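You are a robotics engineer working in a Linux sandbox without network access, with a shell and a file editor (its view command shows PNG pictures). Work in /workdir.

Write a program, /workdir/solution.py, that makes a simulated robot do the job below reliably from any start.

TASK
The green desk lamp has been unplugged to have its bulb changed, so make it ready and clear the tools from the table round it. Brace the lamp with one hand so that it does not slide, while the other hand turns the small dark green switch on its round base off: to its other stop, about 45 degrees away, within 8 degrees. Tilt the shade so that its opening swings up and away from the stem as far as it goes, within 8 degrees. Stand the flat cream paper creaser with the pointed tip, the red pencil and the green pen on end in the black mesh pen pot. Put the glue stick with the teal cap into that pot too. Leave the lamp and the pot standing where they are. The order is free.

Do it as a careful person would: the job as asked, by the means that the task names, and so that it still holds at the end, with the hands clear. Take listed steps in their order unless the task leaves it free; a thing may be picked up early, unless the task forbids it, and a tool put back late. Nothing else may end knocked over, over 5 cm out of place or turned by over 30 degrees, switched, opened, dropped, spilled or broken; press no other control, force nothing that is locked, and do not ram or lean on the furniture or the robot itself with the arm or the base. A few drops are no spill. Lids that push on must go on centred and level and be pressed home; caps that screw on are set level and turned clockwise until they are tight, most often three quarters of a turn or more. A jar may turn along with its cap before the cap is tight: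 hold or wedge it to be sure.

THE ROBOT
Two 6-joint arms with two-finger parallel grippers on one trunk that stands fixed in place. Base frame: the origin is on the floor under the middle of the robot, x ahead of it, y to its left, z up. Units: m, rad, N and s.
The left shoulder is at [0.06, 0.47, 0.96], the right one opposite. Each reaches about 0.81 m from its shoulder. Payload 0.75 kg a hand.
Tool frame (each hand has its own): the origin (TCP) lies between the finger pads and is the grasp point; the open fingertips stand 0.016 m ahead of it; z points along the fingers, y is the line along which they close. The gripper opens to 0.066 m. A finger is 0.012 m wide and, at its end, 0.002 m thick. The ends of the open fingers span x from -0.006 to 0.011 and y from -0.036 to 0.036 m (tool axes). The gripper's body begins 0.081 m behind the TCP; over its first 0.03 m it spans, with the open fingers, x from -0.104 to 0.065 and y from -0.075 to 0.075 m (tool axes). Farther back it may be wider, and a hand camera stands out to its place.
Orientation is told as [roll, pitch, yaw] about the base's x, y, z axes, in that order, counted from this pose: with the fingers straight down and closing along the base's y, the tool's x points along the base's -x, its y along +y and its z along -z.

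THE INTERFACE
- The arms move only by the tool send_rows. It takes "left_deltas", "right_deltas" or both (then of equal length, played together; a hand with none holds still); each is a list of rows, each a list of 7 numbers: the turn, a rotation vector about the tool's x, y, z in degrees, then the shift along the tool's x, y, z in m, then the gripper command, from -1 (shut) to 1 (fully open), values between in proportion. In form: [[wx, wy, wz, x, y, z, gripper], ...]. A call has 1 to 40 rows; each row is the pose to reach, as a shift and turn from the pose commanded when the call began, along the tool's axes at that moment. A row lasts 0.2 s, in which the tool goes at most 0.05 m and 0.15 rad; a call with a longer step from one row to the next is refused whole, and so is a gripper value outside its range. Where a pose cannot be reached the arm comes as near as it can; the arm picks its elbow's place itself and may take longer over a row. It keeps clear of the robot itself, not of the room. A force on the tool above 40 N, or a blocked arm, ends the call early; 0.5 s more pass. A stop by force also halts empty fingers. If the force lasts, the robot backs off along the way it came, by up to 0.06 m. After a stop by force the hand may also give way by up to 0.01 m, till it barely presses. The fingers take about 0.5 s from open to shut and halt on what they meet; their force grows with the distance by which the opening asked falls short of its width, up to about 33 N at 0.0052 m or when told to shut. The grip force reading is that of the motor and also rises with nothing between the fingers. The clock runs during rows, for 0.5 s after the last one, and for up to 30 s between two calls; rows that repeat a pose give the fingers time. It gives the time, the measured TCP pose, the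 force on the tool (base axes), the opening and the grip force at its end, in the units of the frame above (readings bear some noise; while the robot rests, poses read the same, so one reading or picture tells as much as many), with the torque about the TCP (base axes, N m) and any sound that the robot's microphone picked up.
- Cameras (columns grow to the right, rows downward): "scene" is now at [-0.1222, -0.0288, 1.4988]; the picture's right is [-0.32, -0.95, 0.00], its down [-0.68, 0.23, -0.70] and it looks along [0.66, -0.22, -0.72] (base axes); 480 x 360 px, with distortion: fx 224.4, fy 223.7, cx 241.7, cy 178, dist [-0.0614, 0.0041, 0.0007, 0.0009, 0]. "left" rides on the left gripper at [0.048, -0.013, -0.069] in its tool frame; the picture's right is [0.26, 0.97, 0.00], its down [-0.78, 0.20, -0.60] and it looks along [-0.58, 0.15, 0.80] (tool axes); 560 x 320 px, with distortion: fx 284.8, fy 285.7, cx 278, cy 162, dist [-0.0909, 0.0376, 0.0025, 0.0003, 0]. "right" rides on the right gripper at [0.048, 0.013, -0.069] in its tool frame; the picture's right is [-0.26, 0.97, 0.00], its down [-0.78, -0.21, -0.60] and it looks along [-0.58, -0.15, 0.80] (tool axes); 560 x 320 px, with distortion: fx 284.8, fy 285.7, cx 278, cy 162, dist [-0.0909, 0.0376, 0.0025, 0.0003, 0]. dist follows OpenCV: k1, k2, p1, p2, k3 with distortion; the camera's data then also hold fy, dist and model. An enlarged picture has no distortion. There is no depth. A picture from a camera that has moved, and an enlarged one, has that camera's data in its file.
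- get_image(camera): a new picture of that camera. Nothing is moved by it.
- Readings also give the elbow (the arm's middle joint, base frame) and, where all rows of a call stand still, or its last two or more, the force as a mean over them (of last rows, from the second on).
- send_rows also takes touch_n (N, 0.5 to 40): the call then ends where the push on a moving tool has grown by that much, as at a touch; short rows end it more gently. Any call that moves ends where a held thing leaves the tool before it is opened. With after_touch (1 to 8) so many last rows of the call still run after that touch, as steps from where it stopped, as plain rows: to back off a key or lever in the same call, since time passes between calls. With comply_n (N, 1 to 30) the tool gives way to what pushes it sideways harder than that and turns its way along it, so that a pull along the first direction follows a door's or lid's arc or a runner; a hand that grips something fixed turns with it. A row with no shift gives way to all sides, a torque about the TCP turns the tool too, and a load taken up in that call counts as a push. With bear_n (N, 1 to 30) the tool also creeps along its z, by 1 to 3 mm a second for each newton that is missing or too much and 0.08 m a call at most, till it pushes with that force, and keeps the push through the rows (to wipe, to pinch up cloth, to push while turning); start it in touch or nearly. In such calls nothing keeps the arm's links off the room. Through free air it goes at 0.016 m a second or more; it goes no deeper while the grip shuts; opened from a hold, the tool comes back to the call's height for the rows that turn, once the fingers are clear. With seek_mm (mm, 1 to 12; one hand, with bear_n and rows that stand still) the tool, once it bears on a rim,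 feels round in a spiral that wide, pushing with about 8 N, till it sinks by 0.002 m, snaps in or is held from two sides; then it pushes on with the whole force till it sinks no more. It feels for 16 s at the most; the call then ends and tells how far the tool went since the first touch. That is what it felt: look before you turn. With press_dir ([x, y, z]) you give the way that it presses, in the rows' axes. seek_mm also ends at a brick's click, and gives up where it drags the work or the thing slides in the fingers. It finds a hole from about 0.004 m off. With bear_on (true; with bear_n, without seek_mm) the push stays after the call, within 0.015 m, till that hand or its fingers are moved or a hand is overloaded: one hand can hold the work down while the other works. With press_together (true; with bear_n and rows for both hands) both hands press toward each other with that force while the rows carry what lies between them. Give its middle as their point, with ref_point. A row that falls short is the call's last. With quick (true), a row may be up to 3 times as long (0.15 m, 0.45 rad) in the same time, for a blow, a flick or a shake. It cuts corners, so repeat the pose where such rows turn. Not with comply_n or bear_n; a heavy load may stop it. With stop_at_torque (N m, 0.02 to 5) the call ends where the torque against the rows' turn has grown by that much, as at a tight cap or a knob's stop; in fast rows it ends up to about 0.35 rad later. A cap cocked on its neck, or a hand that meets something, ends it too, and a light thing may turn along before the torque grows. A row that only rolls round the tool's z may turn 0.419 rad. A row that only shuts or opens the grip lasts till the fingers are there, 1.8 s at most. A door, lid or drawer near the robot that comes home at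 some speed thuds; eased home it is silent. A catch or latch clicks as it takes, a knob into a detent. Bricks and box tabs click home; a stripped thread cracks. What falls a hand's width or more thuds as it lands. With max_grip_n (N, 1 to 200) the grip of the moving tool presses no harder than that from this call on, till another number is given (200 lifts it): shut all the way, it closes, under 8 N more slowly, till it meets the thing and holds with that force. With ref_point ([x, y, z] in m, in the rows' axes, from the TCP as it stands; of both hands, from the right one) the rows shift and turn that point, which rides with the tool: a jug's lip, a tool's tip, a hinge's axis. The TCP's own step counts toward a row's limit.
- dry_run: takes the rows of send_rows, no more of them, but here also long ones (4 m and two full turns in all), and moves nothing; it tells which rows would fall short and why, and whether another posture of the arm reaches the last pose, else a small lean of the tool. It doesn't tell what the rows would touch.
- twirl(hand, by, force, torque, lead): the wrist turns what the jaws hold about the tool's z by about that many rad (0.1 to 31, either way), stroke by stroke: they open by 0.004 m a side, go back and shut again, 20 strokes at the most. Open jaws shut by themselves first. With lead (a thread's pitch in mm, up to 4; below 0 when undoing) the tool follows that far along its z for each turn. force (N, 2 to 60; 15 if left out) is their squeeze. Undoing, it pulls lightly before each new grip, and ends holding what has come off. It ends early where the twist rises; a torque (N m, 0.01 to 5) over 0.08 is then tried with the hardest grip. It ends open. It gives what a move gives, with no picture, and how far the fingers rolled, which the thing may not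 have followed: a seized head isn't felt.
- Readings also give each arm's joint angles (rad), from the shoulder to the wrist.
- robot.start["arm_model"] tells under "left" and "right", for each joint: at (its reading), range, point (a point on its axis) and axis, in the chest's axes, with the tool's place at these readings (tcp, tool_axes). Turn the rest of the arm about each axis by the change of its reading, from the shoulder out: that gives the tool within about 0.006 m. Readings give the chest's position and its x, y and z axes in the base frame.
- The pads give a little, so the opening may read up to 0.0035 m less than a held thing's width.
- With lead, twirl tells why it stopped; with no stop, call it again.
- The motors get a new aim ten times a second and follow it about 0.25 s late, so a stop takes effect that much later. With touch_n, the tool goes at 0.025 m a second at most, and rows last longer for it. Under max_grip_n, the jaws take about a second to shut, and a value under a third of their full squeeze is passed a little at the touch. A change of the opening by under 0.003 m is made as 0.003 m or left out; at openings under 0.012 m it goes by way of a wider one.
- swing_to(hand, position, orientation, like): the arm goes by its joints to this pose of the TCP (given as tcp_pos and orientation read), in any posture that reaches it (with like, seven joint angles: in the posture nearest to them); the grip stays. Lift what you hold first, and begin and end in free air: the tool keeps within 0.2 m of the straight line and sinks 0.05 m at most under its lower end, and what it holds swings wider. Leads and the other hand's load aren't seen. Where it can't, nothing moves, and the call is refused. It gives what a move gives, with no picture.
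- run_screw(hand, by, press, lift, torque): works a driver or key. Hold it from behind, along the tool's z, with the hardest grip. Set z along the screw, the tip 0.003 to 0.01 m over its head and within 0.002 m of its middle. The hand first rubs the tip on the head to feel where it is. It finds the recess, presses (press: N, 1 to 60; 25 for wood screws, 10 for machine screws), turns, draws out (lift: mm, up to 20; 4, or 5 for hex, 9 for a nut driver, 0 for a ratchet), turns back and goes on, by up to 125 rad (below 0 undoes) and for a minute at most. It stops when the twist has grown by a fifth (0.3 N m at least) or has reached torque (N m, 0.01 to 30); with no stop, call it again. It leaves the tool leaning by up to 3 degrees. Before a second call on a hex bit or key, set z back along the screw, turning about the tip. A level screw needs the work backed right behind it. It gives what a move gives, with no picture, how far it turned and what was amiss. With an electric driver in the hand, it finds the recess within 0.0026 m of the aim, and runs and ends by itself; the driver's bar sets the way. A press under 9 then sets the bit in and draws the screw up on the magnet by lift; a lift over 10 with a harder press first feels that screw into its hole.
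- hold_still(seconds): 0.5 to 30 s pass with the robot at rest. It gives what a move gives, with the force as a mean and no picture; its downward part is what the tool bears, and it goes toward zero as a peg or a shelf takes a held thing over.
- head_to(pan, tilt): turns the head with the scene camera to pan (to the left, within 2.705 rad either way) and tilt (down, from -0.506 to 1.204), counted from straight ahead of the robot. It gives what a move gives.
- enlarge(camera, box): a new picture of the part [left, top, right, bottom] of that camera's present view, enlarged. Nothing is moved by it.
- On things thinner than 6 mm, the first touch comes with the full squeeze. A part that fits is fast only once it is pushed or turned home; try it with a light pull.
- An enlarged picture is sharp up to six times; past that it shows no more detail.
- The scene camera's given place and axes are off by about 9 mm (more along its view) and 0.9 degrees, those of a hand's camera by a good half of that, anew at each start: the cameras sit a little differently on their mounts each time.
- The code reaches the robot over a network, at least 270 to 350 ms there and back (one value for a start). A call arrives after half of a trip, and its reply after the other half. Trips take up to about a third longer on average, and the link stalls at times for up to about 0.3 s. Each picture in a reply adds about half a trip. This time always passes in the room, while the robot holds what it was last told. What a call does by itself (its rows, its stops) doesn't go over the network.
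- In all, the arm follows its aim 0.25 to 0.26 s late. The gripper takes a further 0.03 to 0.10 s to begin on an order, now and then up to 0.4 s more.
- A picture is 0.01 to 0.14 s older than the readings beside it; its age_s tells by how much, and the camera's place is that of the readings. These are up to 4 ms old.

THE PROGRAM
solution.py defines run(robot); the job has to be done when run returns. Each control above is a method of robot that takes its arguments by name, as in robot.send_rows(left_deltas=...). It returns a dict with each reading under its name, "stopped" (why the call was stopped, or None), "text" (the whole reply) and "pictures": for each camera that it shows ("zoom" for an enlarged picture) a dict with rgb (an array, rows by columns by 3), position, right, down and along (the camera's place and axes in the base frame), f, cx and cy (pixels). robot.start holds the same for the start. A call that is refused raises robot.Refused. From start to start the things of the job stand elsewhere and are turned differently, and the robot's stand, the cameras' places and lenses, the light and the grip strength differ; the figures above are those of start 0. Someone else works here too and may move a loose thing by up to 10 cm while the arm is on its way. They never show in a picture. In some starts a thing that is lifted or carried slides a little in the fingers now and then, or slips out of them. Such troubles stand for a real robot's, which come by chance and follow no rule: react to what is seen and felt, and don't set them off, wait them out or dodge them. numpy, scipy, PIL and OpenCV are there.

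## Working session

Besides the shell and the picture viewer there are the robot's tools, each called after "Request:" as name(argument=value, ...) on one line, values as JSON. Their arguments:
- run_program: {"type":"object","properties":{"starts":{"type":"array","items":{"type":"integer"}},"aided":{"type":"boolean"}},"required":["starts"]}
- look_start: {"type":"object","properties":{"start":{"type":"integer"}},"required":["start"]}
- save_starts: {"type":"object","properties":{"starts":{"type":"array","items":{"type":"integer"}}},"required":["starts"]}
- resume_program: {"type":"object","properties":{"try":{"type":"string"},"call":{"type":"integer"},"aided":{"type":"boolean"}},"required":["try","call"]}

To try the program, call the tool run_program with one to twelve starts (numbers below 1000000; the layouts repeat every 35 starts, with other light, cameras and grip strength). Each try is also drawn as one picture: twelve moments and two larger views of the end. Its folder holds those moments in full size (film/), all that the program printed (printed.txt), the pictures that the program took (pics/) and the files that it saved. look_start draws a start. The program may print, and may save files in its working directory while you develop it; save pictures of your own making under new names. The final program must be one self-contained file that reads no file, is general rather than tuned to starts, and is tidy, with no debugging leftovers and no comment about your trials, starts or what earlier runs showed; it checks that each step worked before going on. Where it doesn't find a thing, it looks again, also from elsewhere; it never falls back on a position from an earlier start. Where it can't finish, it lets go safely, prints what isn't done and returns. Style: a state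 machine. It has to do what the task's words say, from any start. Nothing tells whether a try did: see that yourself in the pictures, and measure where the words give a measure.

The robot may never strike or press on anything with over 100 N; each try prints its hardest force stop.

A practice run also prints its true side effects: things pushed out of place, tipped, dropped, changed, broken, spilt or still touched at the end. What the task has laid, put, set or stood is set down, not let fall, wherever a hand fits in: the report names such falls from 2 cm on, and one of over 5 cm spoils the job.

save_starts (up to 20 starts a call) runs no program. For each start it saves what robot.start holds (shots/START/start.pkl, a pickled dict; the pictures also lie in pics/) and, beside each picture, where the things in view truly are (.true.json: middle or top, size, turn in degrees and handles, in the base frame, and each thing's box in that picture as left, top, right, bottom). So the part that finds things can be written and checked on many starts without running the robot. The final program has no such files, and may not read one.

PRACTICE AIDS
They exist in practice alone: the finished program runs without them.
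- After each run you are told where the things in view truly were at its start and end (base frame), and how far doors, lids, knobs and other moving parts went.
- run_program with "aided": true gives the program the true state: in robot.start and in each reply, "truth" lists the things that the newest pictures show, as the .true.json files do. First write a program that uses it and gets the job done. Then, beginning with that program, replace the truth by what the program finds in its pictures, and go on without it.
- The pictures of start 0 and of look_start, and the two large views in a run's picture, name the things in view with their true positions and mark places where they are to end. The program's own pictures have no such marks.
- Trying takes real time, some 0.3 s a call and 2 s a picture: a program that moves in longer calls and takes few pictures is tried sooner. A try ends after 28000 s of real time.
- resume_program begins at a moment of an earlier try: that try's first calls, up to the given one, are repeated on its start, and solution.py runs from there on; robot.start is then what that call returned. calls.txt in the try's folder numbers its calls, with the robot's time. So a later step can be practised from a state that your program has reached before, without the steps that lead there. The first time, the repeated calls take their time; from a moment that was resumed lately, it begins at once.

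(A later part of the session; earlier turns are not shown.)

Request:
run_program(starts=[4,11,15,26,27,30], aided=true)

```text
start 4: the program ran to its end; ended at 51 s after 30 calls; force stops 0; side effects: none; picture: runs/007_start4/film.png
truly, at the start (base frame, m): green desk lamp middle [0.547, -0.035, 0.941], turned 135.0 degrees; lamp shade middle [0.559, 0.005, 1.062], turned to 2.5 degrees (shut -35.0, open 20.0); bone folder middle [0.536, -0.206, 0.752], turned 169.0 degrees; pen pot middle [0.446, 0.203, 0.799], turned -104.0 degrees; pencil middle [0.379, 0.286, 0.754], turned -89.0 degrees; pen middle [0.299, -0.056, 0.755], turned -103.0 degrees; glue stick middle [0.382, -0.158, 0.798], turned -94.0 degrees
truly, at the end (base frame, m): green desk lamp middle [0.547, -0.035, 0.941], turned 135.0 degrees; lamp shade middle [0.559, 0.005, 1.062], turned to 2.5 degrees (shut -35.0, open 20.0); bone folder middle [0.536, -0.206, 0.752], turned 169.0 degrees; pen pot middle [0.446, 0.203, 0.799], turned -104.0 degrees; pencil middle [0.379, 0.286, 0.754], turned -89.0 degrees; pen middle [0.299, -0.056, 0.755], turned -103.0 degrees; glue stick middle [0.382, -0.158, 0.798], turned -94.0 degrees
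truly, parts that move: lamp shade turns from -35 (shut) to 20 (open) degrees: 2.5 at the start, 2.5 to 2.5 on the way, 2.5 at the end; lamp switch turns from 0 (shut) to 45 (open) degrees: 45 at the start, 45 to 45 on the way, 45 at the end

start 11: the program ran to its end; ended at 50 s after 30 calls; force stops 0; side effects: none; picture: runs/007_start11/film.png
truly, at the start (base frame, m): green desk lamp middle [0.463, -0.016, 0.939], turned 175.0 degrees; lamp shade middle [0.447, 0.023, 1.063], turned to 0.1 degrees (shut -35.0, open 20.0); bone folder middle [0.373, -0.237, 0.752], turned 31.0 degrees; pen pot middle [0.412, 0.349, 0.799], turned -161.0 degrees; pencil middle [0.341, 0.234, 0.754], turned 179.0 degrees; pen middle [0.264, 0.135, 0.755], turned 112.0 degrees; glue stick middle [0.25, -0.076, 0.798], turned 72.0 degrees
truly, at the end (base frame, m): green desk lamp middle [0.463, -0.016, 0.939], turned 175.0 degrees; lamp switch middle [0.534, -0.005, 0.79], turned to 45.0 degrees (shut 0.0, open 45.0); lamp shade middle [0.447, 0.023, 1.063], turned to 0.1 degrees (shut -35.0, open 20.0); bone folder middle [0.373, -0.237, 0.752], turned 31.0 degrees; pen pot middle [0.412, 0.349, 0.799], turned -161.0 degrees; pencil middle [0.341, 0.234, 0.754], turned 179.0 degrees; pen middle [0.264, 0.135, 0.755], turned 112.0 degrees; glue stick middle [0.25, -0.076, 0.798], turned 72.0 degrees
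truly, parts that move: lamp shade turns from -35 (shut) to 20 (open) degrees: 0.1 at the start, 0.1 to 0.1 on the way, 0.1 at the end; lamp switch turns from 0 (shut) to 45 (open) degrees: 45 at the start, 45 to 45 on the way, 45 at the end; glue gun switch slides from 0 (shut) to 7 (open) mm: 0 at the start, 0 to 0 on the way, 0 at the end

start 15: the program ran to its end; ended at 59 s after 31 calls; force stops 0; side effects: none; picture: runs/007_start15/film.png
truly, at the start (base frame, m): green desk lamp middle [0.412, -0.003, 0.941], turned 105.0 degrees; lamp switch middle [0.444, -0.066, 0.791], turned to 45.0 degrees (shut 0.0, open 45.0); lamp shade middle [0.444, 0.026, 1.062], turned to 1.9 degrees (shut -35.0, open 20.0); bone folder middle [0.376, -0.281, 0.752], turned 20.0 degrees; pen pot middle [0.395, 0.288, 0.799], turned -170.0 degrees; pencil middle [0.327, 0.385, 0.754], turned -11.0 degrees; pen middle [0.25, 0.035, 0.755], turned -101.0 degrees; glue stick middle [0.252, -0.078, 0.798], turned -43.0 degrees
truly, at the end (base frame, m): green desk lamp middle [0.412, -0.003, 0.941], turned 105.0 degrees; lamp switch middle [0.444, -0.066, 0.791], turned to 45.0 degrees (shut 0.0, open 45.0); lamp shade middle [0.444, 0.026, 1.062], turned to 1.9 degrees (shut -35.0, open 20.0); bone folder middle [0.376, -0.281, 0.752], turned 20.0 degrees; pen pot middle [0.395, 0.288, 0.799], turned -170.0 degrees; pencil middle [0.327, 0.385, 0.754], turned -11.0 degrees; pen middle [0.25, 0.035, 0.755], turned -101.0 degrees; glue stick middle [0.252, -0.078, 0.798], turned -43.0 degrees
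truly, parts that move: lamp switch turns from 0 (shut) to 45 (open) degrees: 45 at the start, 45 to 45 on the way, 45 at the end; lamp shade turns from -35 (shut) to 20 (open) degrees: 1.9 at the start, 1.9 to 1.9 on the way, 1.9 at the end; glue gun switch slides from 0 (shut) to 7 (open) mm: 0 at the start, 0 to 0 on the way, 0 at the end

start 26: the program ran to its end; ended at 59 s after 31 calls; force stops 0; side effects: none; picture: runs/007_start26/film.png
truly, at the start (base frame, m): green desk lamp middle [0.567, -0.13, 0.939], turned 16.0 degrees; lamp switch middle [0.506, -0.166, 0.79], turned to 45.0 degrees (shut 0.0, open 45.0); lamp shade middle [0.597, -0.161, 1.063], turned to 0.1 degrees (shut -35.0, open 20.0); bone folder middle [0.505, -0.337, 0.752], turned 18.0 degrees; pen pot middle [0.531, 0.043, 0.799], turned -18.0 degrees; pencil middle [0.388, 0.251, 0.754], turned 98.0 degrees; pen middle [0.373, -0.06, 0.755], turned -35.0 degrees; glue stick middle [0.375, -0.175, 0.798], turned 180.0 degrees
truly, at the end (base frame, m): green desk lamp middle [0.567, -0.13, 0.939], turned 16.0 degrees; lamp switch middle [0.506, -0.166, 0.79], turned to 45.0 degrees (shut 0.0, open 45.0); lamp shade middle [0.597, -0.161, 1.063], turned to 0.1 degrees (shut -35.0, open 20.0); bone folder middle [0.505, -0.337, 0.752], turned 18.0 degrees; pen pot middle [0.531, 0.043, 0.799], turned -18.0 degrees; pencil middle [0.388, 0.251, 0.754], turned 98.0 degrees; pen middle [0.373, -0.06, 0.755], turned -35.0 degrees; glue stick middle [0.375, -0.175, 0.798], turned 180.0 degrees
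truly, parts that move: lamp switch turns from 0 (shut) to 45 (open) degrees: 45 at the start, 45 to 45 on the way, 45 at the end; lamp shade turns from -35 (shut) to 20 (open) degrees: 0.1 at the start, 0.1 to 0.1 on the way, 0.1 at the end

start 27: the program ran to its end; ended at 54 s after 30 calls; force stops 0; side effects: none; picture: runs/007_start27/film.png
truly, at the start (base frame, m): green desk lamp middle [0.534, -0.059, 0.939], turned -96.0 degrees; lamp shade middle [0.494, -0.075, 1.063], turned to 0.0 degrees (shut -35.0, open 20.0); bone folder middle [0.497, -0.311, 0.752], turned -107.0 degrees; pen pot middle [0.382, 0.305, 0.799], turned -95.0 degrees; pencil middle [0.449, 0.122, 0.754], turned 158.0 degrees; pen middle [0.314, -0.01, 0.755], turned -102.0 degrees; glue stick middle [0.404, -0.042, 0.798], turned -130.0 degrees
truly, at the end (base frame, m): green desk lamp middle [0.534, -0.059, 0.939], turned -96.0 degrees; lamp shade middle [0.494, -0.075, 1.063], turned to 0.0 degrees (shut -35.0, open 20.0); bone folder middle [0.497, -0.311, 0.752], turned -107.0 degrees; pen pot middle [0.382, 0.305, 0.799], turned -95.0 degrees; pencil middle [0.449, 0.122, 0.754], turned 158.0 degrees; pen middle [0.314, -0.01, 0.755], turned -102.0 degrees; glue stick middle [0.404, -0.042, 0.798], turned -130.0 degrees
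truly, parts that move: lamp shade turns from -35 (shut) to 20 (open) degrees: 0 at the start, 0 to 0 on the way, 0 at the end; lamp switch turns from 0 (shut) to 45 (open) degrees: 45 at the start, 45 to 45 on the way, 45 at the end

start 30: the program ran to its end; ended at 56 s after 30 calls; force stops 0; side effects: none; picture: runs/007_start30/film.png
truly, at the start (base frame, m): green desk lamp middle [0.468, -0.084, 0.939], turned 149.0 degrees; lamp switch middle [0.536, -0.104, 0.79], turned to 45.0 degrees (shut 0.0, open 45.0); lamp shade middle [0.47, -0.041, 1.063], turned to 0.1 degrees (shut -35.0, open 20.0); bone folder middle [0.3, -0.319, 0.752], turned -107.0 degrees; pen pot middle [0.38, 0.184, 0.799], turned -121.0 degrees; pencil middle [0.318, 0.311, 0.754], turned -179.0 degrees; pen middle [0.267, 0.111, 0.755], turned 81.0 degrees; glue stick middle [0.307, 0.002, 0.798], turned 50.0 degrees
truly, at the end (base frame, m): green desk lamp middle [0.468, -0.084, 0.939], turned 149.0 degrees; lamp switch middle [0.536, -0.104, 0.79], turned to 45.0 degrees (shut 0.0, open 45.0); lamp shade middle [0.47, -0.041, 1.063], turned to 0.1 degrees (shut -35.0, open 20.0); bone folder middle [0.3, -0.319, 0.752], turned -107.0 degrees; pen pot middle [0.38, 0.184, 0.799], turned -121.0 degrees; pencil middle [0.318, 0.311, 0.754], turned -179.0 degrees; pen middle [0.267, 0.111, 0.755], turned 81.0 degrees; glue stick middle [0.307, 0.002, 0.798], turned 50.0 degrees
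truly, parts that move: lamp switch turns from 0 (shut) to 45 (open) degrees: 45 at the start, 45 to 45 on the way, 45 at the end; lamp shade turns from -35 (shut) to 20 (open) degrees: 0.1 at the start, 0.1 to 0.1 on the way, 0.1 at the end; glue gun switch slides from 0 (shut) to 7 (open) mm: 0 at the start, 0 to 0 on the way, 0 at the end
```

```bash
cd /workdir; ls; ls src dev runs | head -80; cat src/10_geometry.py
```

```text
dev
mont.py
pics
runs
shots
solution.py
src
start0
truth.py
v
dev:
ba.py
common.py
e1.py
e2.py
e3.py
e4.py
g.py
lampviews.pkl
lib0.py
off.py
rec.py
reg.py
reg2.py
t1.py
t2.py
t3.py
t4.py
t5.py
t6.py

runs:
003_start3
004_start2
005_start2
005_start5
006_start0
006_start3
006_start6
007_start11
007_start15
007_start26
007_start27
007_start30
007_start4

src:
10_geometry.py
20_views.py
40_planning.py
50_arm.py
import cv2
import numpy as np
from scipy.ndimage import map_coordinates
from scipy.optimize import least_squares
from scipy.spatial.transform import Rotation

TABLE = 0.75
UP = np.array([0.0, 0.0, 1.0])
FINGERS_DOWN = np.diag([-1.0, 1.0, -1.0])
SIDES = {"left": 1, "right": -1}


class Trouble(Exception):
    """A step did not work; the state machine decides how to go on."""


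# ---------------------------------------------------------------- geometry

def unit(v):
    v = np.asarray(v, float)
    return v / np.linalg.norm(v, axis=-1, keepdims=True)


def length(v):
    return np.linalg.norm(v, axis=-1)


def wrap(angle):
    return (angle + np.pi) % (2 * np.pi) - np.pi


def turn(rotvec):
    return Rotation.from_rotvec(np.array(rotvec, float)).as_matrix()


def turn_vector(matrix):
    return Rotation.from_matrix(matrix).as_rotvec()


def about_y(angle):
    return turn(np.multiply.outer(angle, [0.0, 1.0, 0.0]))


def about_z(angle):
    return turn(np.multiply.outer(angle, UP))


def heading(angle):
    """Level unit vector(s) at this bearing."""
    return np.stack([np.cos(angle), np.sin(angle), np.zeros_like(angle)], -1)


def bearing(v):
    return np.arctan2(v[..., 1], v[..., 0])


def leaning(towards, tilt, roll):
    """Tool axes with the fingers tilted from straight down towards a bearing, then rolled."""
    return about_z(towards) @ about_y(-np.asarray(tilt)) @ FINGERS_DOWN @ about_z(roll)


def combinations(*ranges):
    return [grid.ravel() for grid in np.meshgrid(*ranges, indexing="ij")]


def at_height(point, z):
    return np.array([point[0], point[1], z])


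def ring(centre, radius, count=48):
    return centre + radius * heading(np.linspace(0, 2 * np.pi, count, endpoint=False))


# ---------------------------------------------------------------- kinematics

UPPER_ARM, FOREARM, HAND, ARM_BEND = 0.3059, 0.300, 0.1998, 0.196
# The wrist's pitch is kept positive, so that no path crosses its singularity.
JOINT_LOW = np.array([-1.2, -1.2, 0.12, -2.92, 0.2, -2.85])
JOINT_HIGH = np.array([1.9, 1.185, 2.9, 2.92, 2.12, 2.85])
HOME = np.array([0.0, -0.335, 1.585, 0.0, 1.9, 0.0])


def shoulder(side):
    return np.array([0.06, 0.47 * side, 0.96])


def forward(side, q):
    """TCP, tool axes, elbow and forearm axes for joint angles (one set or many)."""
    q = np.asarray(q, float)
    base = about_z(-side * q[..., 0])
    elbow = shoulder(side) + UPPER_ARM * (base @ about_y(q[..., 1] + ARM_BEND))[..., 2]
    forearm = base @ about_y(q[..., 1] + q[..., 2]) @ about_z(-side * q[..., 3])
    axes = forearm @ about_y(q[..., 4]) @ about_z(-side * q[..., 5])
    return elbow + FOREARM * forearm[..., 2] + HAND * axes[..., 2], axes, elbow, forearm


def inverse(side, tcp, axes):
    """Joint angles for tool poses, and how far (rad) they stay within their limits."""
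    wrist = tcp - HAND * axes[..., 2] - shoulder(side)
    span = np.clip(length(wrist), 0.05, UPPER_ARM + FOREARM - 1e-6)
    slope = np.arctan2(length(wrist[..., :2]), wrist[..., 2])
    upper = slope - np.arccos((UPPER_ARM ** 2 + span ** 2 - FOREARM ** 2) / (2 * UPPER_ARM * span))
    lower = slope + np.arccos((FOREARM ** 2 + span ** 2 - UPPER_ARM ** 2) / (2 * FOREARM * span))
    rest = np.swapaxes(about_z(bearing(wrist)) @ about_y(lower), -1, -2) @ axes
    q = np.stack([-side * bearing(wrist), upper - ARM_BEND, lower - upper + ARM_BEND,
                  -side * np.arctan2(rest[..., 1, 2], rest[..., 0, 2]),
                  np.arccos(np.clip(rest[..., 2, 2], -1, 1)),
                  -side * np.arctan2(rest[..., 2, 1], -rest[..., 2, 0])], -1)
    room = np.minimum(q - JOINT_LOW, JOINT_HIGH - q).min(-1)
    return q, np.minimum(room, 5 * (UPPER_ARM + FOREARM - 0.008 - length(wrist)))


def joint_loads(side, q):
    """Rough torque of the arm's weight on joints 2 to 5."""
    tcp, axes, elbow, forearm = forward(side, q)
    wrist = tcp - HAND * axes[:, 2]
    pitch = heading(np.pi / 2 - side * q[0])
    weights = [(6.5, tcp - 0.1 * axes[:, 2]), (7.5, 0.4 * elbow + 0.6 * wrist), (8.0, (shoulder(side) + elbow) / 2)]
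    joints = [(shoulder(side), pitch, 3), (elbow, pitch, 2), (wrist, -side * forearm[:, 2], 1), (wrist, forearm[:, 1], 1)]
    return np.array([sum(np.cross(axis, at - point)[2] * -weight for weight, at in weights[:count])
                     for point, axis, count in joints])
```

```bash
cd /workdir; cat src/20_views.py
```

```text
# ---------------------------------------------------------------- pictures

PIXEL = 0.001


class View:
    """A picture with its camera's lens and calibrated pose."""

    def __init__(self, picture, position, axes):
        self.picture, self.position, self.axes = picture, position, axes
        self.rgb = picture["rgb"]
        self.size = np.array(self.rgb.shape[1::-1])
        self.focal = np.array([picture["f"], picture.get("fy", picture["f"])])
        self.centre = np.array([picture["cx"], picture["cy"]])
        self.dist = np.array(picture.get("dist", np.zeros(5)), float)

    def project(self, points):
        local = (points - self.position) @ self.axes
        depth = np.maximum(local[..., 2], 1e-4)
        x, y = np.clip(local[..., 0] / depth, -1.6, 1.6), np.clip(local[..., 1] / depth, -1.6, 1.6)
        k1, k2, p1, p2, k3 = self.dist
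        r2 = x * x + y * y
        gain = 1 + r2 * (k1 + r2 * (k2 + r2 * k3))
        bent = [x * gain + 2 * p1 * x * y + p2 * (r2 + 2 * x * x), y * gain + p1 * (r2 + 2 * y * y) + 2 * p2 * x * y]
        return np.stack(bent, -1) * self.focal + self.centre

    def inside(self, pixels, border=1):
        return np.all((pixels >= border) & (pixels <= self.size - 1 - border), -1)

    def local_rays(self, pixels):
        lens = np.array([[self.focal[0], 0, self.centre[0]], [0, self.focal[1], self.centre[1]], [0, 0, 1]])
        flat = cv2.undistortPoints(np.array(pixels, float).reshape(-1, 1, 2), lens, self.dist).reshape(-1, 2)
        return np.c_[flat, np.ones(len(flat))]

    def on_level(self, pixels, z):
        return meet_level(self.position, self.local_rays(pixels) @ self.axes.T, z)

    def resample(self, points, image=None):
        """The picture's colours at a 2-D array of points, and which of them are in view."""
        pixels = self.project(points).astype(np.float32)
        image = self.rgb if image is None else image
        return cv2.remap(image, pixels[..., 0], pixels[..., 1], cv2.INTER_LINEAR), self.inside(pixels)


def meet_level(origin, rays, z):
    return origin + rays * ((z - origin[2]) / rays[..., 2:])


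def camera_axes(picture):
    return turn(turn_vector(np.array([picture["right"], picture["down"], picture["along"]]).T))


def level_grid(low, high, z):
    """Points of a level patch: rows run along x, columns along y."""
    x, y = np.meshgrid(np.arange(low[0], high[0] - 1e-6, PIXEL), np.arange(low[1], high[1] - 1e-6, PIXEL), indexing="ij")
    return np.stack([x, y, np.full_like(x, z)], -1)


def blur(image, sigma):
    return cv2.GaussianBlur(image.astype(np.float32), (0, 0), sigma)


def shrink(mask, size):
    return cv2.erode(mask.astype(np.uint8), np.ones((size, size), np.uint8)) > 0


def wooden(image):
    r, g, b = np.moveaxis(blur(image, 1.2), -1, 0)
    return (r > 1.06 * g) & (r > 1.14 * b) & (r > 18) & (r < 2.8 * g)


def grain(image, seen):
    """The wood's grain with even contrast, and where there is wood."""
    mask = shrink(wooden(image) & seen, 5)
    grey = np.log(image.astype(np.float32) @ np.float32([0.5, 0.4, 0.1]) + 5) * mask
    band = mask * (blur(grey, 1) / (blur(mask, 1) + 1e-4) - blur(grey, 4) / (blur(mask, 4) + 1e-4))
    return band / np.sqrt(blur(band * band, 10) + 1e-5), mask


class TableMap:
    """The table top from above, stitched from enlarged scene pictures."""

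    LOW, HIGH = np.array([0.15, -0.55]), np.array([0.85, 0.60])

    def __init__(self, views):
        self.points = level_grid(self.LOW, self.HIGH, TABLE)
        self.origin, self.axes = views[0].position, views[0].axes
        total, weight = 0, 0
        for view in views:
            image, seen = view.resample(self.points)
            share = cv2.distanceTransform(seen.astype(np.uint8), cv2.DIST_L2, 3).clip(0, 200)
            total, weight = total + image * share[..., None], weight + share
        self.image = (total / np.maximum(weight, 1e-3)[..., None]).astype(np.uint8)
        self.seen = weight > 0
        self.grain, self.wood = grain(self.image, self.seen)

    def cell(self, point):
        index = np.round((np.asarray(point)[..., :2] - self.LOW) / PIXEL).astype(int)
        return np.clip(index, 0, np.array(self.seen.shape) - 1)

    def scene_rays(self, points):
        return (points - self.origin) @ self.axes

    def match(self, view, scene_pose, reach, tolerance):
        """Pixels of a hand picture whose grain is found in the map, with the scene camera's rays to it."""
        (top, left), (bottom, right) = self.cell(view.position - 0.4), self.cell(view.position + 0.4)
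        points = self.points[top:bottom, left:right]

        def corrected(map_points):
            return meet_level(scene_pose[0], self.scene_rays(map_points) @ scene_pose[1].T, TABLE)

        image, seen = view.resample(corrected(points))
        distance = length(points - view.position)
        band, mask = grain(image, seen & (distance < min(0.48, 3.0 * (view.position[2] - TABLE))))
        padded = np.pad(self.grain, reach)[top:, left:]
        half = 24 if mask.sum() > 20000 else 15
        step = int(np.clip(np.sqrt(mask.sum() / 150), 7, 24))
        found = []
        for i in range(half, band.shape[0] - half, step):
            for j in range(half, band.shape[1] - half, step):
                patch = np.s_[i - half:i + half + 1, j - half:j + half + 1]
                if mask[patch].mean() < 0.6:
                    continue
                window = padded[i - half:i + half + 1 + 2 * reach, j - half:j + half + 1 + 2 * reach]
                fit = cv2.matchTemplate(window, band[patch], cv2.TM_CCOEFF_NORMED)
                _, best, _, (col, row) = cv2.minMaxLoc(fit)
                if best > 0.33 and 0 < col < 2 * reach and 0 < row < 2 * reach:
                    shift = [row - reach + peak(*fit[row - 1:row + 2, col]), col - reach + peak(*fit[row, col - 1:col + 2]), 0]
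                    found.append((points[i, j], points[i, j] + PIXEL * np.array(shift)))
        if len(found) < 12:
            return None
        expected, actual = np.array(found).transpose(1, 0, 2)
        _, agree = cv2.findHomography(expected[:, :2] / PIXEL, actual[:, :2] / PIXEL, cv2.RANSAC, tolerance / PIXEL)
        if agree is None or agree.sum() < max(12, 0.25 * len(found)):
            return None
        agree = agree.ravel() > 0
        return view.project(corrected(expected[agree])), self.scene_rays(actual[agree])


def peak(before, best, after):
    return 0.5 * (before - after) / (before - 2 * best + after - 1e-9)


# ---------------------------------------------------------------- calibration

# Outline of the two open fingertips as the right hand's camera sees them (tool axes).
FINGER_OUTLINES = np.array([
    [(15.3, -49.1, -20), (8.2, -32.1, 16), (-1.7, -32.2, 16), (-7.2, -30.6, -20)],
    [(-17.4, 37.2, -20), (-1.4, 32.7, 16), (8.5, 32.9, 16), (14.6, 51.6, -20)]]) / 1000


class Calibration:
    """Running estimate of what the readings get wrong.

    It holds the pose error of the scene camera and, for each arm, the joints' zero errors, their
    sag under load and the pose error of the hand camera. Each hand picture that is matched with
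    the table map refines it; the joints' play at that moment is estimated along with it.
    """

    SCENE_SPREAD = [0.012] * 3 + [0.01] * 3
    ARM_SPREAD = [0.015, 0.015, 0.02, 0.04, 0.03, 0.08] + [0.002, 0.003, 0.006, 0.006] + [0.005] * 3 + [0.006] * 3
    PLAY = np.array([0.002, 0.0015, 0.002, 0.002, 0.003, 0.0025])

    def __init__(self):
        self.state = np.zeros(6 + 2 * len(self.ARM_SPREAD))
        self.information = np.diag(np.array(self.SCENE_SPREAD + 2 * self.ARM_SPREAD) ** -2.0)
        self.play = {side: np.zeros(6) for side in SIDES.values()}
        self.mount = {}

    def part(self, side):
        start = 6 + (side < 0) * len(self.ARM_SPREAD)
        return slice(start, start + len(self.ARM_SPREAD))

    def scene_pose(self, position, axes, state=None):
        error = (self.state if state is None else state)[:6]
        return position + axes @ error[:3], axes @ turn(error[3:])

    def scene_view(self, picture):
        return View(picture, *self.scene_pose(np.array(picture["position"]), camera_axes(picture)))

    def joint_errors(self, side, q, state=None, play=None):
        error = (self.state if state is None else state)[self.part(side)]
        return error[:6] + np.r_[0, error[6:10] * joint_loads(side, q), 0] + (self.play[side] if play is None else play)

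    def camera_in_tool(self, side, state=None):
        error = (self.state if state is None else state)[self.part(side)]
        position, axes = self.mount[side]
        return position + error[10:13], turn(error[13:]) @ axes

    def hand_pose(self, side, q, state=None, play=None):
        tcp, axes, _, _ = forward(side, q + self.joint_errors(side, q, state, play))
        position, lens_axes = self.camera_in_tool(side, state)
        return tcp + axes @ position, axes @ lens_axes

    def update(self, side, misfit):
        """Gauss-Newton steps on misfit(state, play), weighed against what is known so far."""
        count = len(self.state)
        prior = np.zeros((count + 6, count + 6))
        prior[:count, :count], prior[count:, count:] = self.information, np.diag(self.PLAY ** -2)
        start = np.r_[self.state, np.zeros(6)]
        active = np.r_[:6, self.part(side), count:count + 6]
        z = start.copy()
        for _ in range(3):
            residual = misfit(z[:count], z[count:])
            slope = np.zeros((len(residual), len(z)))
            for k in active:
                nudged = z + 1e-6 * (np.arange(len(z)) == k)
                slope[:, k] = (misfit(nudged[:count], nudged[count:]) - residual) / 1e-6
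            total = prior + slope.T @ slope
            z = z - np.linalg.solve(total, prior @ (z - start) + slope.T @ residual)
        information = np.linalg.inv(np.linalg.inv(total)[:count, :count])
        return z[:count], z[count:], information, (z - start) @ prior @ (z - start)

    def register(self, side, q, picture, table, scene_picture, rough):
        """Match a hand picture with the map and learn from it. Tells whether that worked."""
        state, play = self.state, self.play[side]
        scene = np.array(scene_picture["position"]), camera_axes(scene_picture)
        for reach, tolerance in ([(55, 0.003), (12, 0.0015), (5, 0.001)] if rough else [(14, 0.0015), (5, 0.001)]):
            view = View(picture, *self.hand_pose(side, q, state, play))
            pairs = table.match(view, self.scene_pose(*scene, state), reach, tolerance)
            if pairs is None:
                return False
            hand_rays, scene_rays = view.local_rays(pairs[0]), pairs[1]
            noise = np.array([0.0004, 0.0007]) * np.sqrt(max(1, len(hand_rays) / 12))

            def misfit(state, play):
                position, axes = self.hand_pose(side, q, state, play)
                origin, scene_axes = self.scene_pose(*scene, state)
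                gap = meet_level(position, hand_rays @ axes.T, TABLE) - meet_level(origin, scene_rays @ scene_axes.T, TABLE)
                return (gap[:, :2] / noise).ravel()

            state, play, information, surprise = self.update(side, misfit)
        if surprise > 120:
            return False
        self.state, self.play[side], self.information = state, play, information
        return True

    def fit_fingertips(self, side, pictures):
        """Find where the hand camera sits from the outline of the open fingers."""
        red = blur(np.mean([np.log(picture["rgb"][..., 0] + 10.0) for picture in pictures], 0), 0.8)
        view = View(pictures[0], *self.mount[side])
        corners = FINGER_OUTLINES * [1, -side, 1]
        points = np.concatenate([np.linspace(finger[k], finger[k + 1], n)[1:-1]
                                 for finger in corners for k, n in enumerate((22, 10, 22))])
        along = np.concatenate([np.tile(finger[k + 1] - finger[k], (n - 2, 1))
                                for finger in corners for k, n in enumerate((22, 10, 22))])
        outward = -side * unit(view.project(points + 0.01 * along) - view.project(points)) @ [[0, -1], [1, 0]]
        shift = np.zeros(3)
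        for span, step, width in ((0.016, 0.001, 3.0), (0.0015, 0.00025, 1.2)):
            shifts = shift + np.array(combinations(*[np.arange(-span, span + step / 2, step)] * 3)).T
            pixels = view.project(points - shifts[:, None])
            edge = np.tanh(2 * (sample(red, pixels + width * outward) - sample(red, pixels - width * outward))).mean(1)
            shift = shifts[edge.argmax()]
        if edge.max() < 0.35:
            return
        seen = view.project(corners.reshape(-1, 3) - shift)

        def misfit(state, _):
            placed = View(pictures[0], *self.camera_in_tool(side, state))
            return ((placed.project(corners.reshape(-1, 3)) - seen) / 2.5).ravel()

        self.state, _, self.information, _ = self.update(side, misfit)


def sample(image, pixels):
    return map_coordinates(image, [pixels[..., 1], pixels[..., 0]], order=1, mode="nearest")
```

```bash
cd /workdir; cat src/40_planning.py src/50_arm.py; cat dev/rec.py dev/common.py dev/e4.py dev/off.py
```

```text
# ---------------------------------------------------------------- keeping clear

MAX_OPENING = 0.066
FINGERTIP = np.array([0.0035, 0.0, 0.016])
PLATFORM_FRONT, PLATFORM_TOP = 0.17, 0.835


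def finger_balls(opening):
    """Balls (x, y, z, radius in tool axes) that fill the two fingers."""
    one = [(x, r, z, r) for z, r, xs in ((14, 2, (0.5, 6.5)), (7, 3, (-2, 8)), (-1, 4.5, (-4, 9.5)), (-11, 6.5, (-6, 11)),
                                         (-23, 9, (-9, 12)), (-36, 11, (-13, 15)), (-51, 12, (-19, 0, 19)),
                                         (-68, 12, (-11, 11))) for x in xs]
    one = np.array(one) / 1000 + [0, opening / 2, 0, 0]
    return np.r_[one, one * [1, -1, 1, 1]]


def body_balls(side):
    """Balls that fill the rail, the two camera housings and the wrist."""
    rail = [(x, y, -88, 15) for x in (-12, 12) for y in np.linspace(-62, 62, 7)]
    housing = [(x, y, z, 19) for x, z in ((-77, -124), (-102, -113)) for y in (-12, 12)] + [(-48, 0, -130, 16)]
    camera = [(53, -13 * side, -82, 16), (33, -13 * side, -86, 9)]
    wrist = [(-6, 0, -120, 34), (0, 0, -160, 36), (0, 0, -200, 38)]
    return np.array(rail + housing + camera + wrist) / 1000


def arm_balls(side, q, carried):
    """Centres and radii of the balls of a whole arm; carried are those that ride on the tool."""
    tcp, axes, elbow, forearm = forward(side, q)
    hand = tcp[:, None] + carried[:, :3] @ np.swapaxes(axes, 1, 2)
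    lower = elbow[:, None] + np.linspace(0, 0.26, 7)[:, None] * forearm[:, None, :, 2]
    upper = elbow[:, None] + np.array([0.2, 0.4, 0.6])[:, None] * (shoulder(side) - elbow)[:, None]
    return np.concatenate([hand, lower, upper], 1), np.r_[carried[:, 3], [0.045, 0.038, 0.036, 0.04, 0.05, 0.05, 0.042], [0.06] * 3]


def cone_distance(points, start, end, start_radius, end_radius):
    """Signed distance of points from a solid cone with flat ends."""
    size = length(end - start)
    offset = points - start
    along = offset @ ((end - start) / size)
    radial = np.sqrt(np.maximum(np.einsum("...i,...i", offset, offset) - along ** 2, 0))
    flare = (end_radius - start_radius) / size
    side = (radial - start_radius - flare * np.clip(along, 0, size)) / np.hypot(1, flare)
    ends = np.maximum(-along, along - size)
    return np.hypot(np.maximum(side, 0), np.maximum(ends, 0)) + np.minimum(np.maximum(side, ends), 0)


class Space:
    """The room that one arm has to move in."""

    def __init__(self, side, carried, cones, other=None, free=0):
        """The first `free` carried balls are about to touch the table, and don't count against it."""
        self.side, self.carried, self.cones, self.other, self.free = side, carried, cones, other, free

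    def clearance(self, q):
        q = np.asarray(q)
        flat = q.reshape(-1, 6)
        gaps = [self.batch(flat[k:k + 400]) for k in range(0, len(flat), 400)]
        return np.concatenate(gaps or [np.zeros(0)]).reshape(q.shape[:-1])

    def batch(self, q):
        centres, radii = arm_balls(self.side, q, self.carried)
        gap = centres[..., 2] - TABLE
        gap[:, :self.free] = 1.0
        platform = np.maximum(centres[..., 0] - PLATFORM_FRONT, centres[..., 2] - PLATFORM_TOP)
        gap = np.minimum(gap, platform)
        for cone in self.cones:
            gap = np.minimum(gap, cone_distance(centres, *cone))
        if self.other is not None:
            squares = (centres ** 2).sum(-1)[..., None] - 2 * centres @ self.other[0].T + (self.other[0] ** 2).sum(-1)
            gap = np.minimum(gap, (np.sqrt(np.maximum(squares, 0)) - self.other[1]).min(-1) - 0.012)
        gap = (gap - radii).min(-1)
        hand = len(self.carried)
        own = length(centres[:, :hand] - shoulder(self.side) + 0.04 * UP) - radii[:hand] - 0.11
        return np.minimum(gap, own.min(-1))

    def route(self, start, goal, margin=0.025):
        """Waypoints from start to goal that keep the margin, or as much of it as the two ends allow."""
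        ends = np.array([start, goal])
        at_ends = self.clearance(ends)

        def passable(a, b):
            q = np.linspace(a, b, 2 + int(travel(a, b) / 0.012))
            needed = np.min([gap - 0.003 + 0.1 * travel(q, end) for gap, end in zip(at_ends, ends)], 0)
            return np.all(self.clearance(q) > np.minimum(margin, needed))

        if passable(start, goal):
            return ends
        rng = np.random.default_rng(0)
        trees = [[(start,)], [(goal,)]]
        for attempt in range(1500):
            grown, other = trees[attempt % 2], trees[1 - attempt % 2]
            aim = start + rng.uniform() * (goal - start) + rng.normal(size=6) * [0.3, 0.4, 0.4, 0.5, 0.5, 0.5]
            aim = np.clip(aim, JOINT_LOW, JOINT_HIGH)
            branch = min(grown, key=lambda path: travel(path[-1], aim))
            aim = branch[-1] + (aim - branch[-1]) * min(1, rng.uniform(0.05, 0.3) / travel(branch[-1], aim))
            if not passable(branch[-1], aim):
                continue
            grown.append(branch + (aim,))
            link = min(other, key=lambda path: travel(path[-1], aim))
            if passable(aim, link[-1]):
                path = list(grown[-1] + link[::-1])[::1 - 2 * (attempt % 2)]
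                short = [0]
                while short[-1] < len(path) - 1:
                    short.append(next(k for k in range(len(path) - 1, short[-1], -1)
                                      if k == short[-1] + 1 or passable(path[short[-1]], path[k])))
                return np.array([path[k] for k in short])
        raise Trouble("there is no clear way for the arm")


def travel(a, b):
    """About how far the hand's parts go between two postures."""
    return length((np.asarray(a) - b) * [0.55, 0.55, 0.42, 0.18, 0.22, 0.12])


def solve_line(side, tcps, axes):
    """Joint angles along rows of poses (..., n), and the least room that they leave to the limits."""
    q, room = inverse(side, tcps, np.broadcast_to(axes, tcps.shape + (3,)))
    smooth = np.abs(np.diff(q, axis=-2)).max((-1, -2)) < 1.0
    return q, np.where(smooth, room.min(-1), -1.0)
# ---------------------------------------------------------------- moving

class Arm:
    """One arm, moved in calibrated joint angles with its friction allowed for."""

    FRICTION = np.array([0.004, 0.017, 0.0095, 0.004, 0.008, 0.007])

    def __init__(self, rig, name):
        self.rig, self.name, self.side = rig, name, SIDES[name]
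        self.command = self.read_joints()
        self.droop = np.array([0, 0.018, 0.0045, 0, 0.001, 0])
        self.direction = np.zeros(6)
        self.grip = 1.0
        self.held = None

    def read_joints(self):
        return np.delete(np.array(self.rig.state[self.name + "_joint angles"], float), 2)

    def joints(self):
        q = self.read_joints()
        return q + self.rig.calibration.joint_errors(self.side, q)

    def pose(self):
        return forward(self.side, self.joints())[:2]

    def opening(self):
        return self.rig.state[self.name + "_opening"]

    def follow(self, waypoints, speed=0.2, opening=None, learn=True, **options):
        """Go through waypoints, easing in and out. Tells why the move was stopped, if it was."""
        waypoints = np.array(waypoints)
        marks = np.r_[0, np.cumsum(travel(waypoints[1:], waypoints[:-1]) + 1e-9)]
        count = int(np.ceil(1.5 * marks[-1] / (0.2 * speed)))
        ease = np.linspace(0, 1, count + 2)[1:]
        path = np.stack([np.interp(marks[-1] * ease ** 2 * (3 - 2 * ease), marks, q) for q in waypoints.T], -1)
        commands, turning_point = [], waypoints[0].copy()
        for q in path:
            moved = np.abs(q - turning_point) > 0.002
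            self.direction = np.where(moved, np.sign(q - turning_point), self.direction)
            turning_point = np.where(moved, q, turning_point)
            commands.append(q - self.rig.calibration.joint_errors(self.side, q) - self.droop + self.FRICTION * self.direction)
        if opening is not None:
            self.grip = grip_value(opening)
        stopped = self.send(commands + commands[-1:], **options)
        if learn and not stopped:
            miss = np.clip(self.joints() - waypoints[-1], -0.015, 0.015)
            self.droop += 0.7 * miss * (np.abs(waypoints[-1] - waypoints[0]) > 0.002)
        return stopped

    def send(self, commands, **options):
        """Play joint commands as rows of tool poses."""
        fine = []
        for a, b in zip([self.command] + commands[:-1], commands):
            (p, q), (r, s) = forward(self.side, [a, b])[:2]
            steps = max(length(q - p) / 0.045, length(turn_vector(r.T @ s)) / 0.135, 1e-3)
            fine.extend(np.linspace(a, b, 1 + int(np.ceil(steps)))[1:])
        for k in range(0, len(fine), 40):
            origin, origin_axes = forward(self.side, self.command)[:2]
            tcps, axes = forward(self.side, fine[k:k + 40])[:2]
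            rows = np.c_[np.degrees(turn_vector(origin_axes.T @ axes)), (tcps - origin) @ origin_axes, np.full(len(tcps), self.grip)]
            reply = self.rig.call("send_rows", **{self.name + "_deltas": rows.tolist()}, **options)
            self.command = fine[k:k + 40][-1]
            if reply["stopped"]:
                self.command = self.read_joints()
                return reply["stopped"]
        return None

    def settle(self, goal, tolerance=0.0012):
        """Nudge the arm until the tool rests at this posture."""
        tcp, axes = forward(self.side, goal)[:2]
        for _ in range(3):
            if length(self.pose()[0] - tcp) < tolerance and length(turn_vector(self.pose()[1].T @ axes)) < 0.02:
                break
            self.follow([self.joints(), goal])

    def line(self, tcp, axes=None, speed=0.08, settle=False, **options):
        """Move the tool straight to a pose."""
        start, start_axes = self.pose()
        axes = start_axes if axes is None else axes
        share = np.linspace(0, 1, 9)[:, None]
        q, room = solve_line(self.side, start + share * (tcp - start),
                             start_axes @ turn(share * turn_vector(start_axes.T @ axes)))
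        if room < -0.03:
            raise Trouble(f"the {self.name} arm can't go that way")
        stopped = self.follow(q, speed, **options)
        if settle and not stopped:
            self.settle(q[-1])
        return stopped

    def set_opening(self, opening, **options):
        self.grip = grip_value(opening)
        self.send([self.command] * 4, **options)


def grip_value(opening):
    return float(np.clip(2 * opening / MAX_OPENING - 1, -1, 1))


class Rig:
    """The robot with its latest readings, its cameras and their calibration."""

    def __init__(self, robot):
        self.robot, self.state = robot, robot.start
        self.calibration = Calibration()
        self.arms = {name: Arm(self, name) for name in SIDES}
        self.overview, self.tiles, self.table = None, [], None
        for name, side in SIDES.items():
            picture = robot.start["pictures"][name]
            axes = Rotation.from_euler("xyz", robot.start[name + "_orientation"]).as_matrix() @ FINGERS_DOWN
            self.calibration.mount[side] = (axes.T @ (picture["position"] - np.array(robot.start[name + "_tcp_pos"])),
                                            axes.T @ camera_axes(picture))

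    def call(self, control, **arguments):
        try:
            reply = getattr(self.robot, control)(**arguments)
        except self.robot.Refused as refusal:
            raise Trouble(f"{control} was refused: {refusal}") from refusal
        if "clock" in reply:
            self.state = reply
        return reply

    def picture(self, camera):
        return self.call("get_image", camera=camera)["pictures"][camera]

    def close_up(self, points, least=84):
        """An enlarged scene picture that holds these points."""
        view = self.calibration.scene_view(self.overview)
        pixels = view.project(np.reshape(points, (-1, 3)))
        width = min(max(least, *(np.ptp(pixels, axis=0) * [1, 4 / 3])), view.size[0])
        half = np.array([width / 2, width * 3 / 8])
        middle = np.clip((pixels.min(0) + pixels.max(0)) / 2, half, view.size - half)
        box = np.round(np.r_[middle - half, middle + half]).astype(int).tolist()
        return self.calibration.scene_view(self.call("enlarge", camera="scene", box=box)["pictures"]["zoom"])

    def map_table(self):
        self.call("head_to", pan=0.0, tilt=0.85)
        self.overview = self.picture("scene")
        self.tiles = [self.close_up(np.array([(x + dx, y + dy, TABLE) for dx in (-depth, depth) for dy in (-0.15, 0.15)])).picture
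                      for x, depth in ((0.32, 0.13), (0.61, 0.19)) for y in (-0.39, -0.12, 0.15, 0.42)]
        self.restitch()

    def restitch(self):
        self.table = TableMap([self.calibration.scene_view(tile) for tile in self.tiles])

    def hand_look(self, arm, rough=False):
        """A hand picture; where it shows enough of the table, it also refines the calibration."""
        picture = self.picture(arm.name)
        matched = self.calibration.register(arm.side, arm.read_joints(), picture, self.table, self.overview, rough)
        return View(picture, *self.calibration.hand_pose(arm.side, arm.read_joints())), matched


# ---- development recorder
import pickle, time
LOG = []
TRUTH = {}
NOTES = []
def note(*a):
    s = ' '.join(np.array2string(x, precision=4, suppress_small=True) if isinstance(x, np.ndarray) else (f'{x:.4f}' if isinstance(x, float) else str(x)) for x in a)
    NOTES.append(s)
_call = Rig.call
def _logged(self, control, **kw):
    r = _call(self, control, **kw)
    for t in r.get('truth', []): TRUTH[t['name']] = t
    LOG.append(dict(control=control, kw=kw, reply=r, state={k: v for k, v in self.state.items() if k not in ('pictures', 'text')},
                    cal=(self.calibration.state.copy(), {k: v.copy() for k, v in self.calibration.play.items()})))
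    if r.get('stopped'): note('#%d STOPPED' % len(LOG), r['stopped'])
    return r
Rig.call = _logged
def dump(rig, **extra):
    open('notes.txt', 'w').write('\n'.join(NOTES) + '\n')
    pickle.dump(dict(log=LOG, start=rig.robot.start, cal=rig.calibration.__dict__, truth=TRUTH, overview=rig.overview, tiles=rig.tiles, **extra), open('log.pkl', 'wb'))
def rough_lamp(c):
    c=np.array(c); return [(at_height(c,TABLE),at_height(c,0.80),0.09,0.09),(at_height(c,TABLE),at_height(c,1.0),0.04,0.05),(at_height(c,0.97),at_height(c,1.135),0.125,0.09)]
def tcones(T):
    C=rough_lamp(T['green desk lamp']['centre'])
    p=np.array(T['pen pot']['centre']); C.append((at_height(p,TABLE),at_height(p,.85),.04,.04))
    if 'glue stick' in T: p=np.array(T['glue stick']['centre']); C.append((at_height(p,TABLE),at_height(p,.85),.013,.013))
    return C
def space(rig,arm,cones,opening=0.066,free=0):
    o=[a for a in rig.arms.values() if a is not arm][0]
    c,r=arm_balls(o.side,o.joints()[None],np.r_[finger_balls(o.opening()),body_balls(o.side)])
    return Space(arm.side,np.r_[finger_balls(opening),body_balls(arm.side)],cones,(c[0],r),free)
def calibrate(rig,cones):
    for arm in rig.arms.values():
        if travel(arm.joints(),HOME)>0.03: arm.follow([arm.joints(),HOME])
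    rig.map_table()
    for arm in rig.arms.values():
        pics=[]
        for k,(x,y,z,tilt,roll) in enumerate([(0.36,0.33,0.95,-10,0),(0.38,0.28,0.94,20,70),(0.36,0.25,0.94,25,-60)]):
            p=np.array([x,y*arm.side,z]); R=leaning(bearing(p-shoulder(arm.side)),np.radians(tilt),np.radians(roll)*arm.side)
            q,room=inverse(arm.side,p,R); sp=space(rig,arm,cones)
            if room<0 or sp.clearance(q)<0.02: note('skip',room,sp.clearance(q)); continue
            arm.follow(sp.route(arm.joints(),q),0.3)
            if k==0: rig.calibration.fit_fingertips(arm.side,[rig.picture(arm.name)])
            before=arm.pose()[0]; t=time.process_time()
            v,ok=rig.hand_look(arm,rough=k==0)
            note(arm.name,k,ok,'jump',(arm.pose()[0]-before)*1000,time.process_time()-t)
        arm.follow(space(rig,arm,cones).route(arm.joints(),HOME),0.3)
        rig.restitch()
def run(robot):
    rig=Rig(robot)
    for t in robot.start['truth']: TRUTH[t['name']]=t
    try:
        cones=tcones(TRUTH); calibrate(rig,cones)
        c=np.array(TRUTH['green desk lamp']['centre'])
        rig.picture('scene')
        rig.close_up(ring(at_height(c,0.77),0.1)); rig.close_up(ring(at_height(c,1.06),0.13))
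        rig.close_up(ring(np.array(TRUTH['pen pot']['centre']),0.09))
    finally: dump(rig)
import sys,glob,pickle,time; sys.path.insert(0,'/workdir')
from mont import mont
exec('\n'.join(open(f).read() for f in sorted(glob.glob('/workdir/src/[1-9]*.py'))))
np.set_printoptions(precision=3,suppress=True,linewidth=200)
def load(run):
    D=pickle.load(open(f'/workdir/runs/{run}/log.pkl','rb'))
    cal=Calibration(); cal.__dict__.update(D['cal']); return D,cal
def rq(e,h): return np.delete(np.array(e['state'][h+'_joint angles']),2)
def hand_pics(D):
    for k,e in enumerate(D['log']):
        if e['control']=='get_image' and e['kw']['camera'] in SIDES: h=e['kw']['camera']; yield k,e,h,e['reply']['pictures'][h]
```

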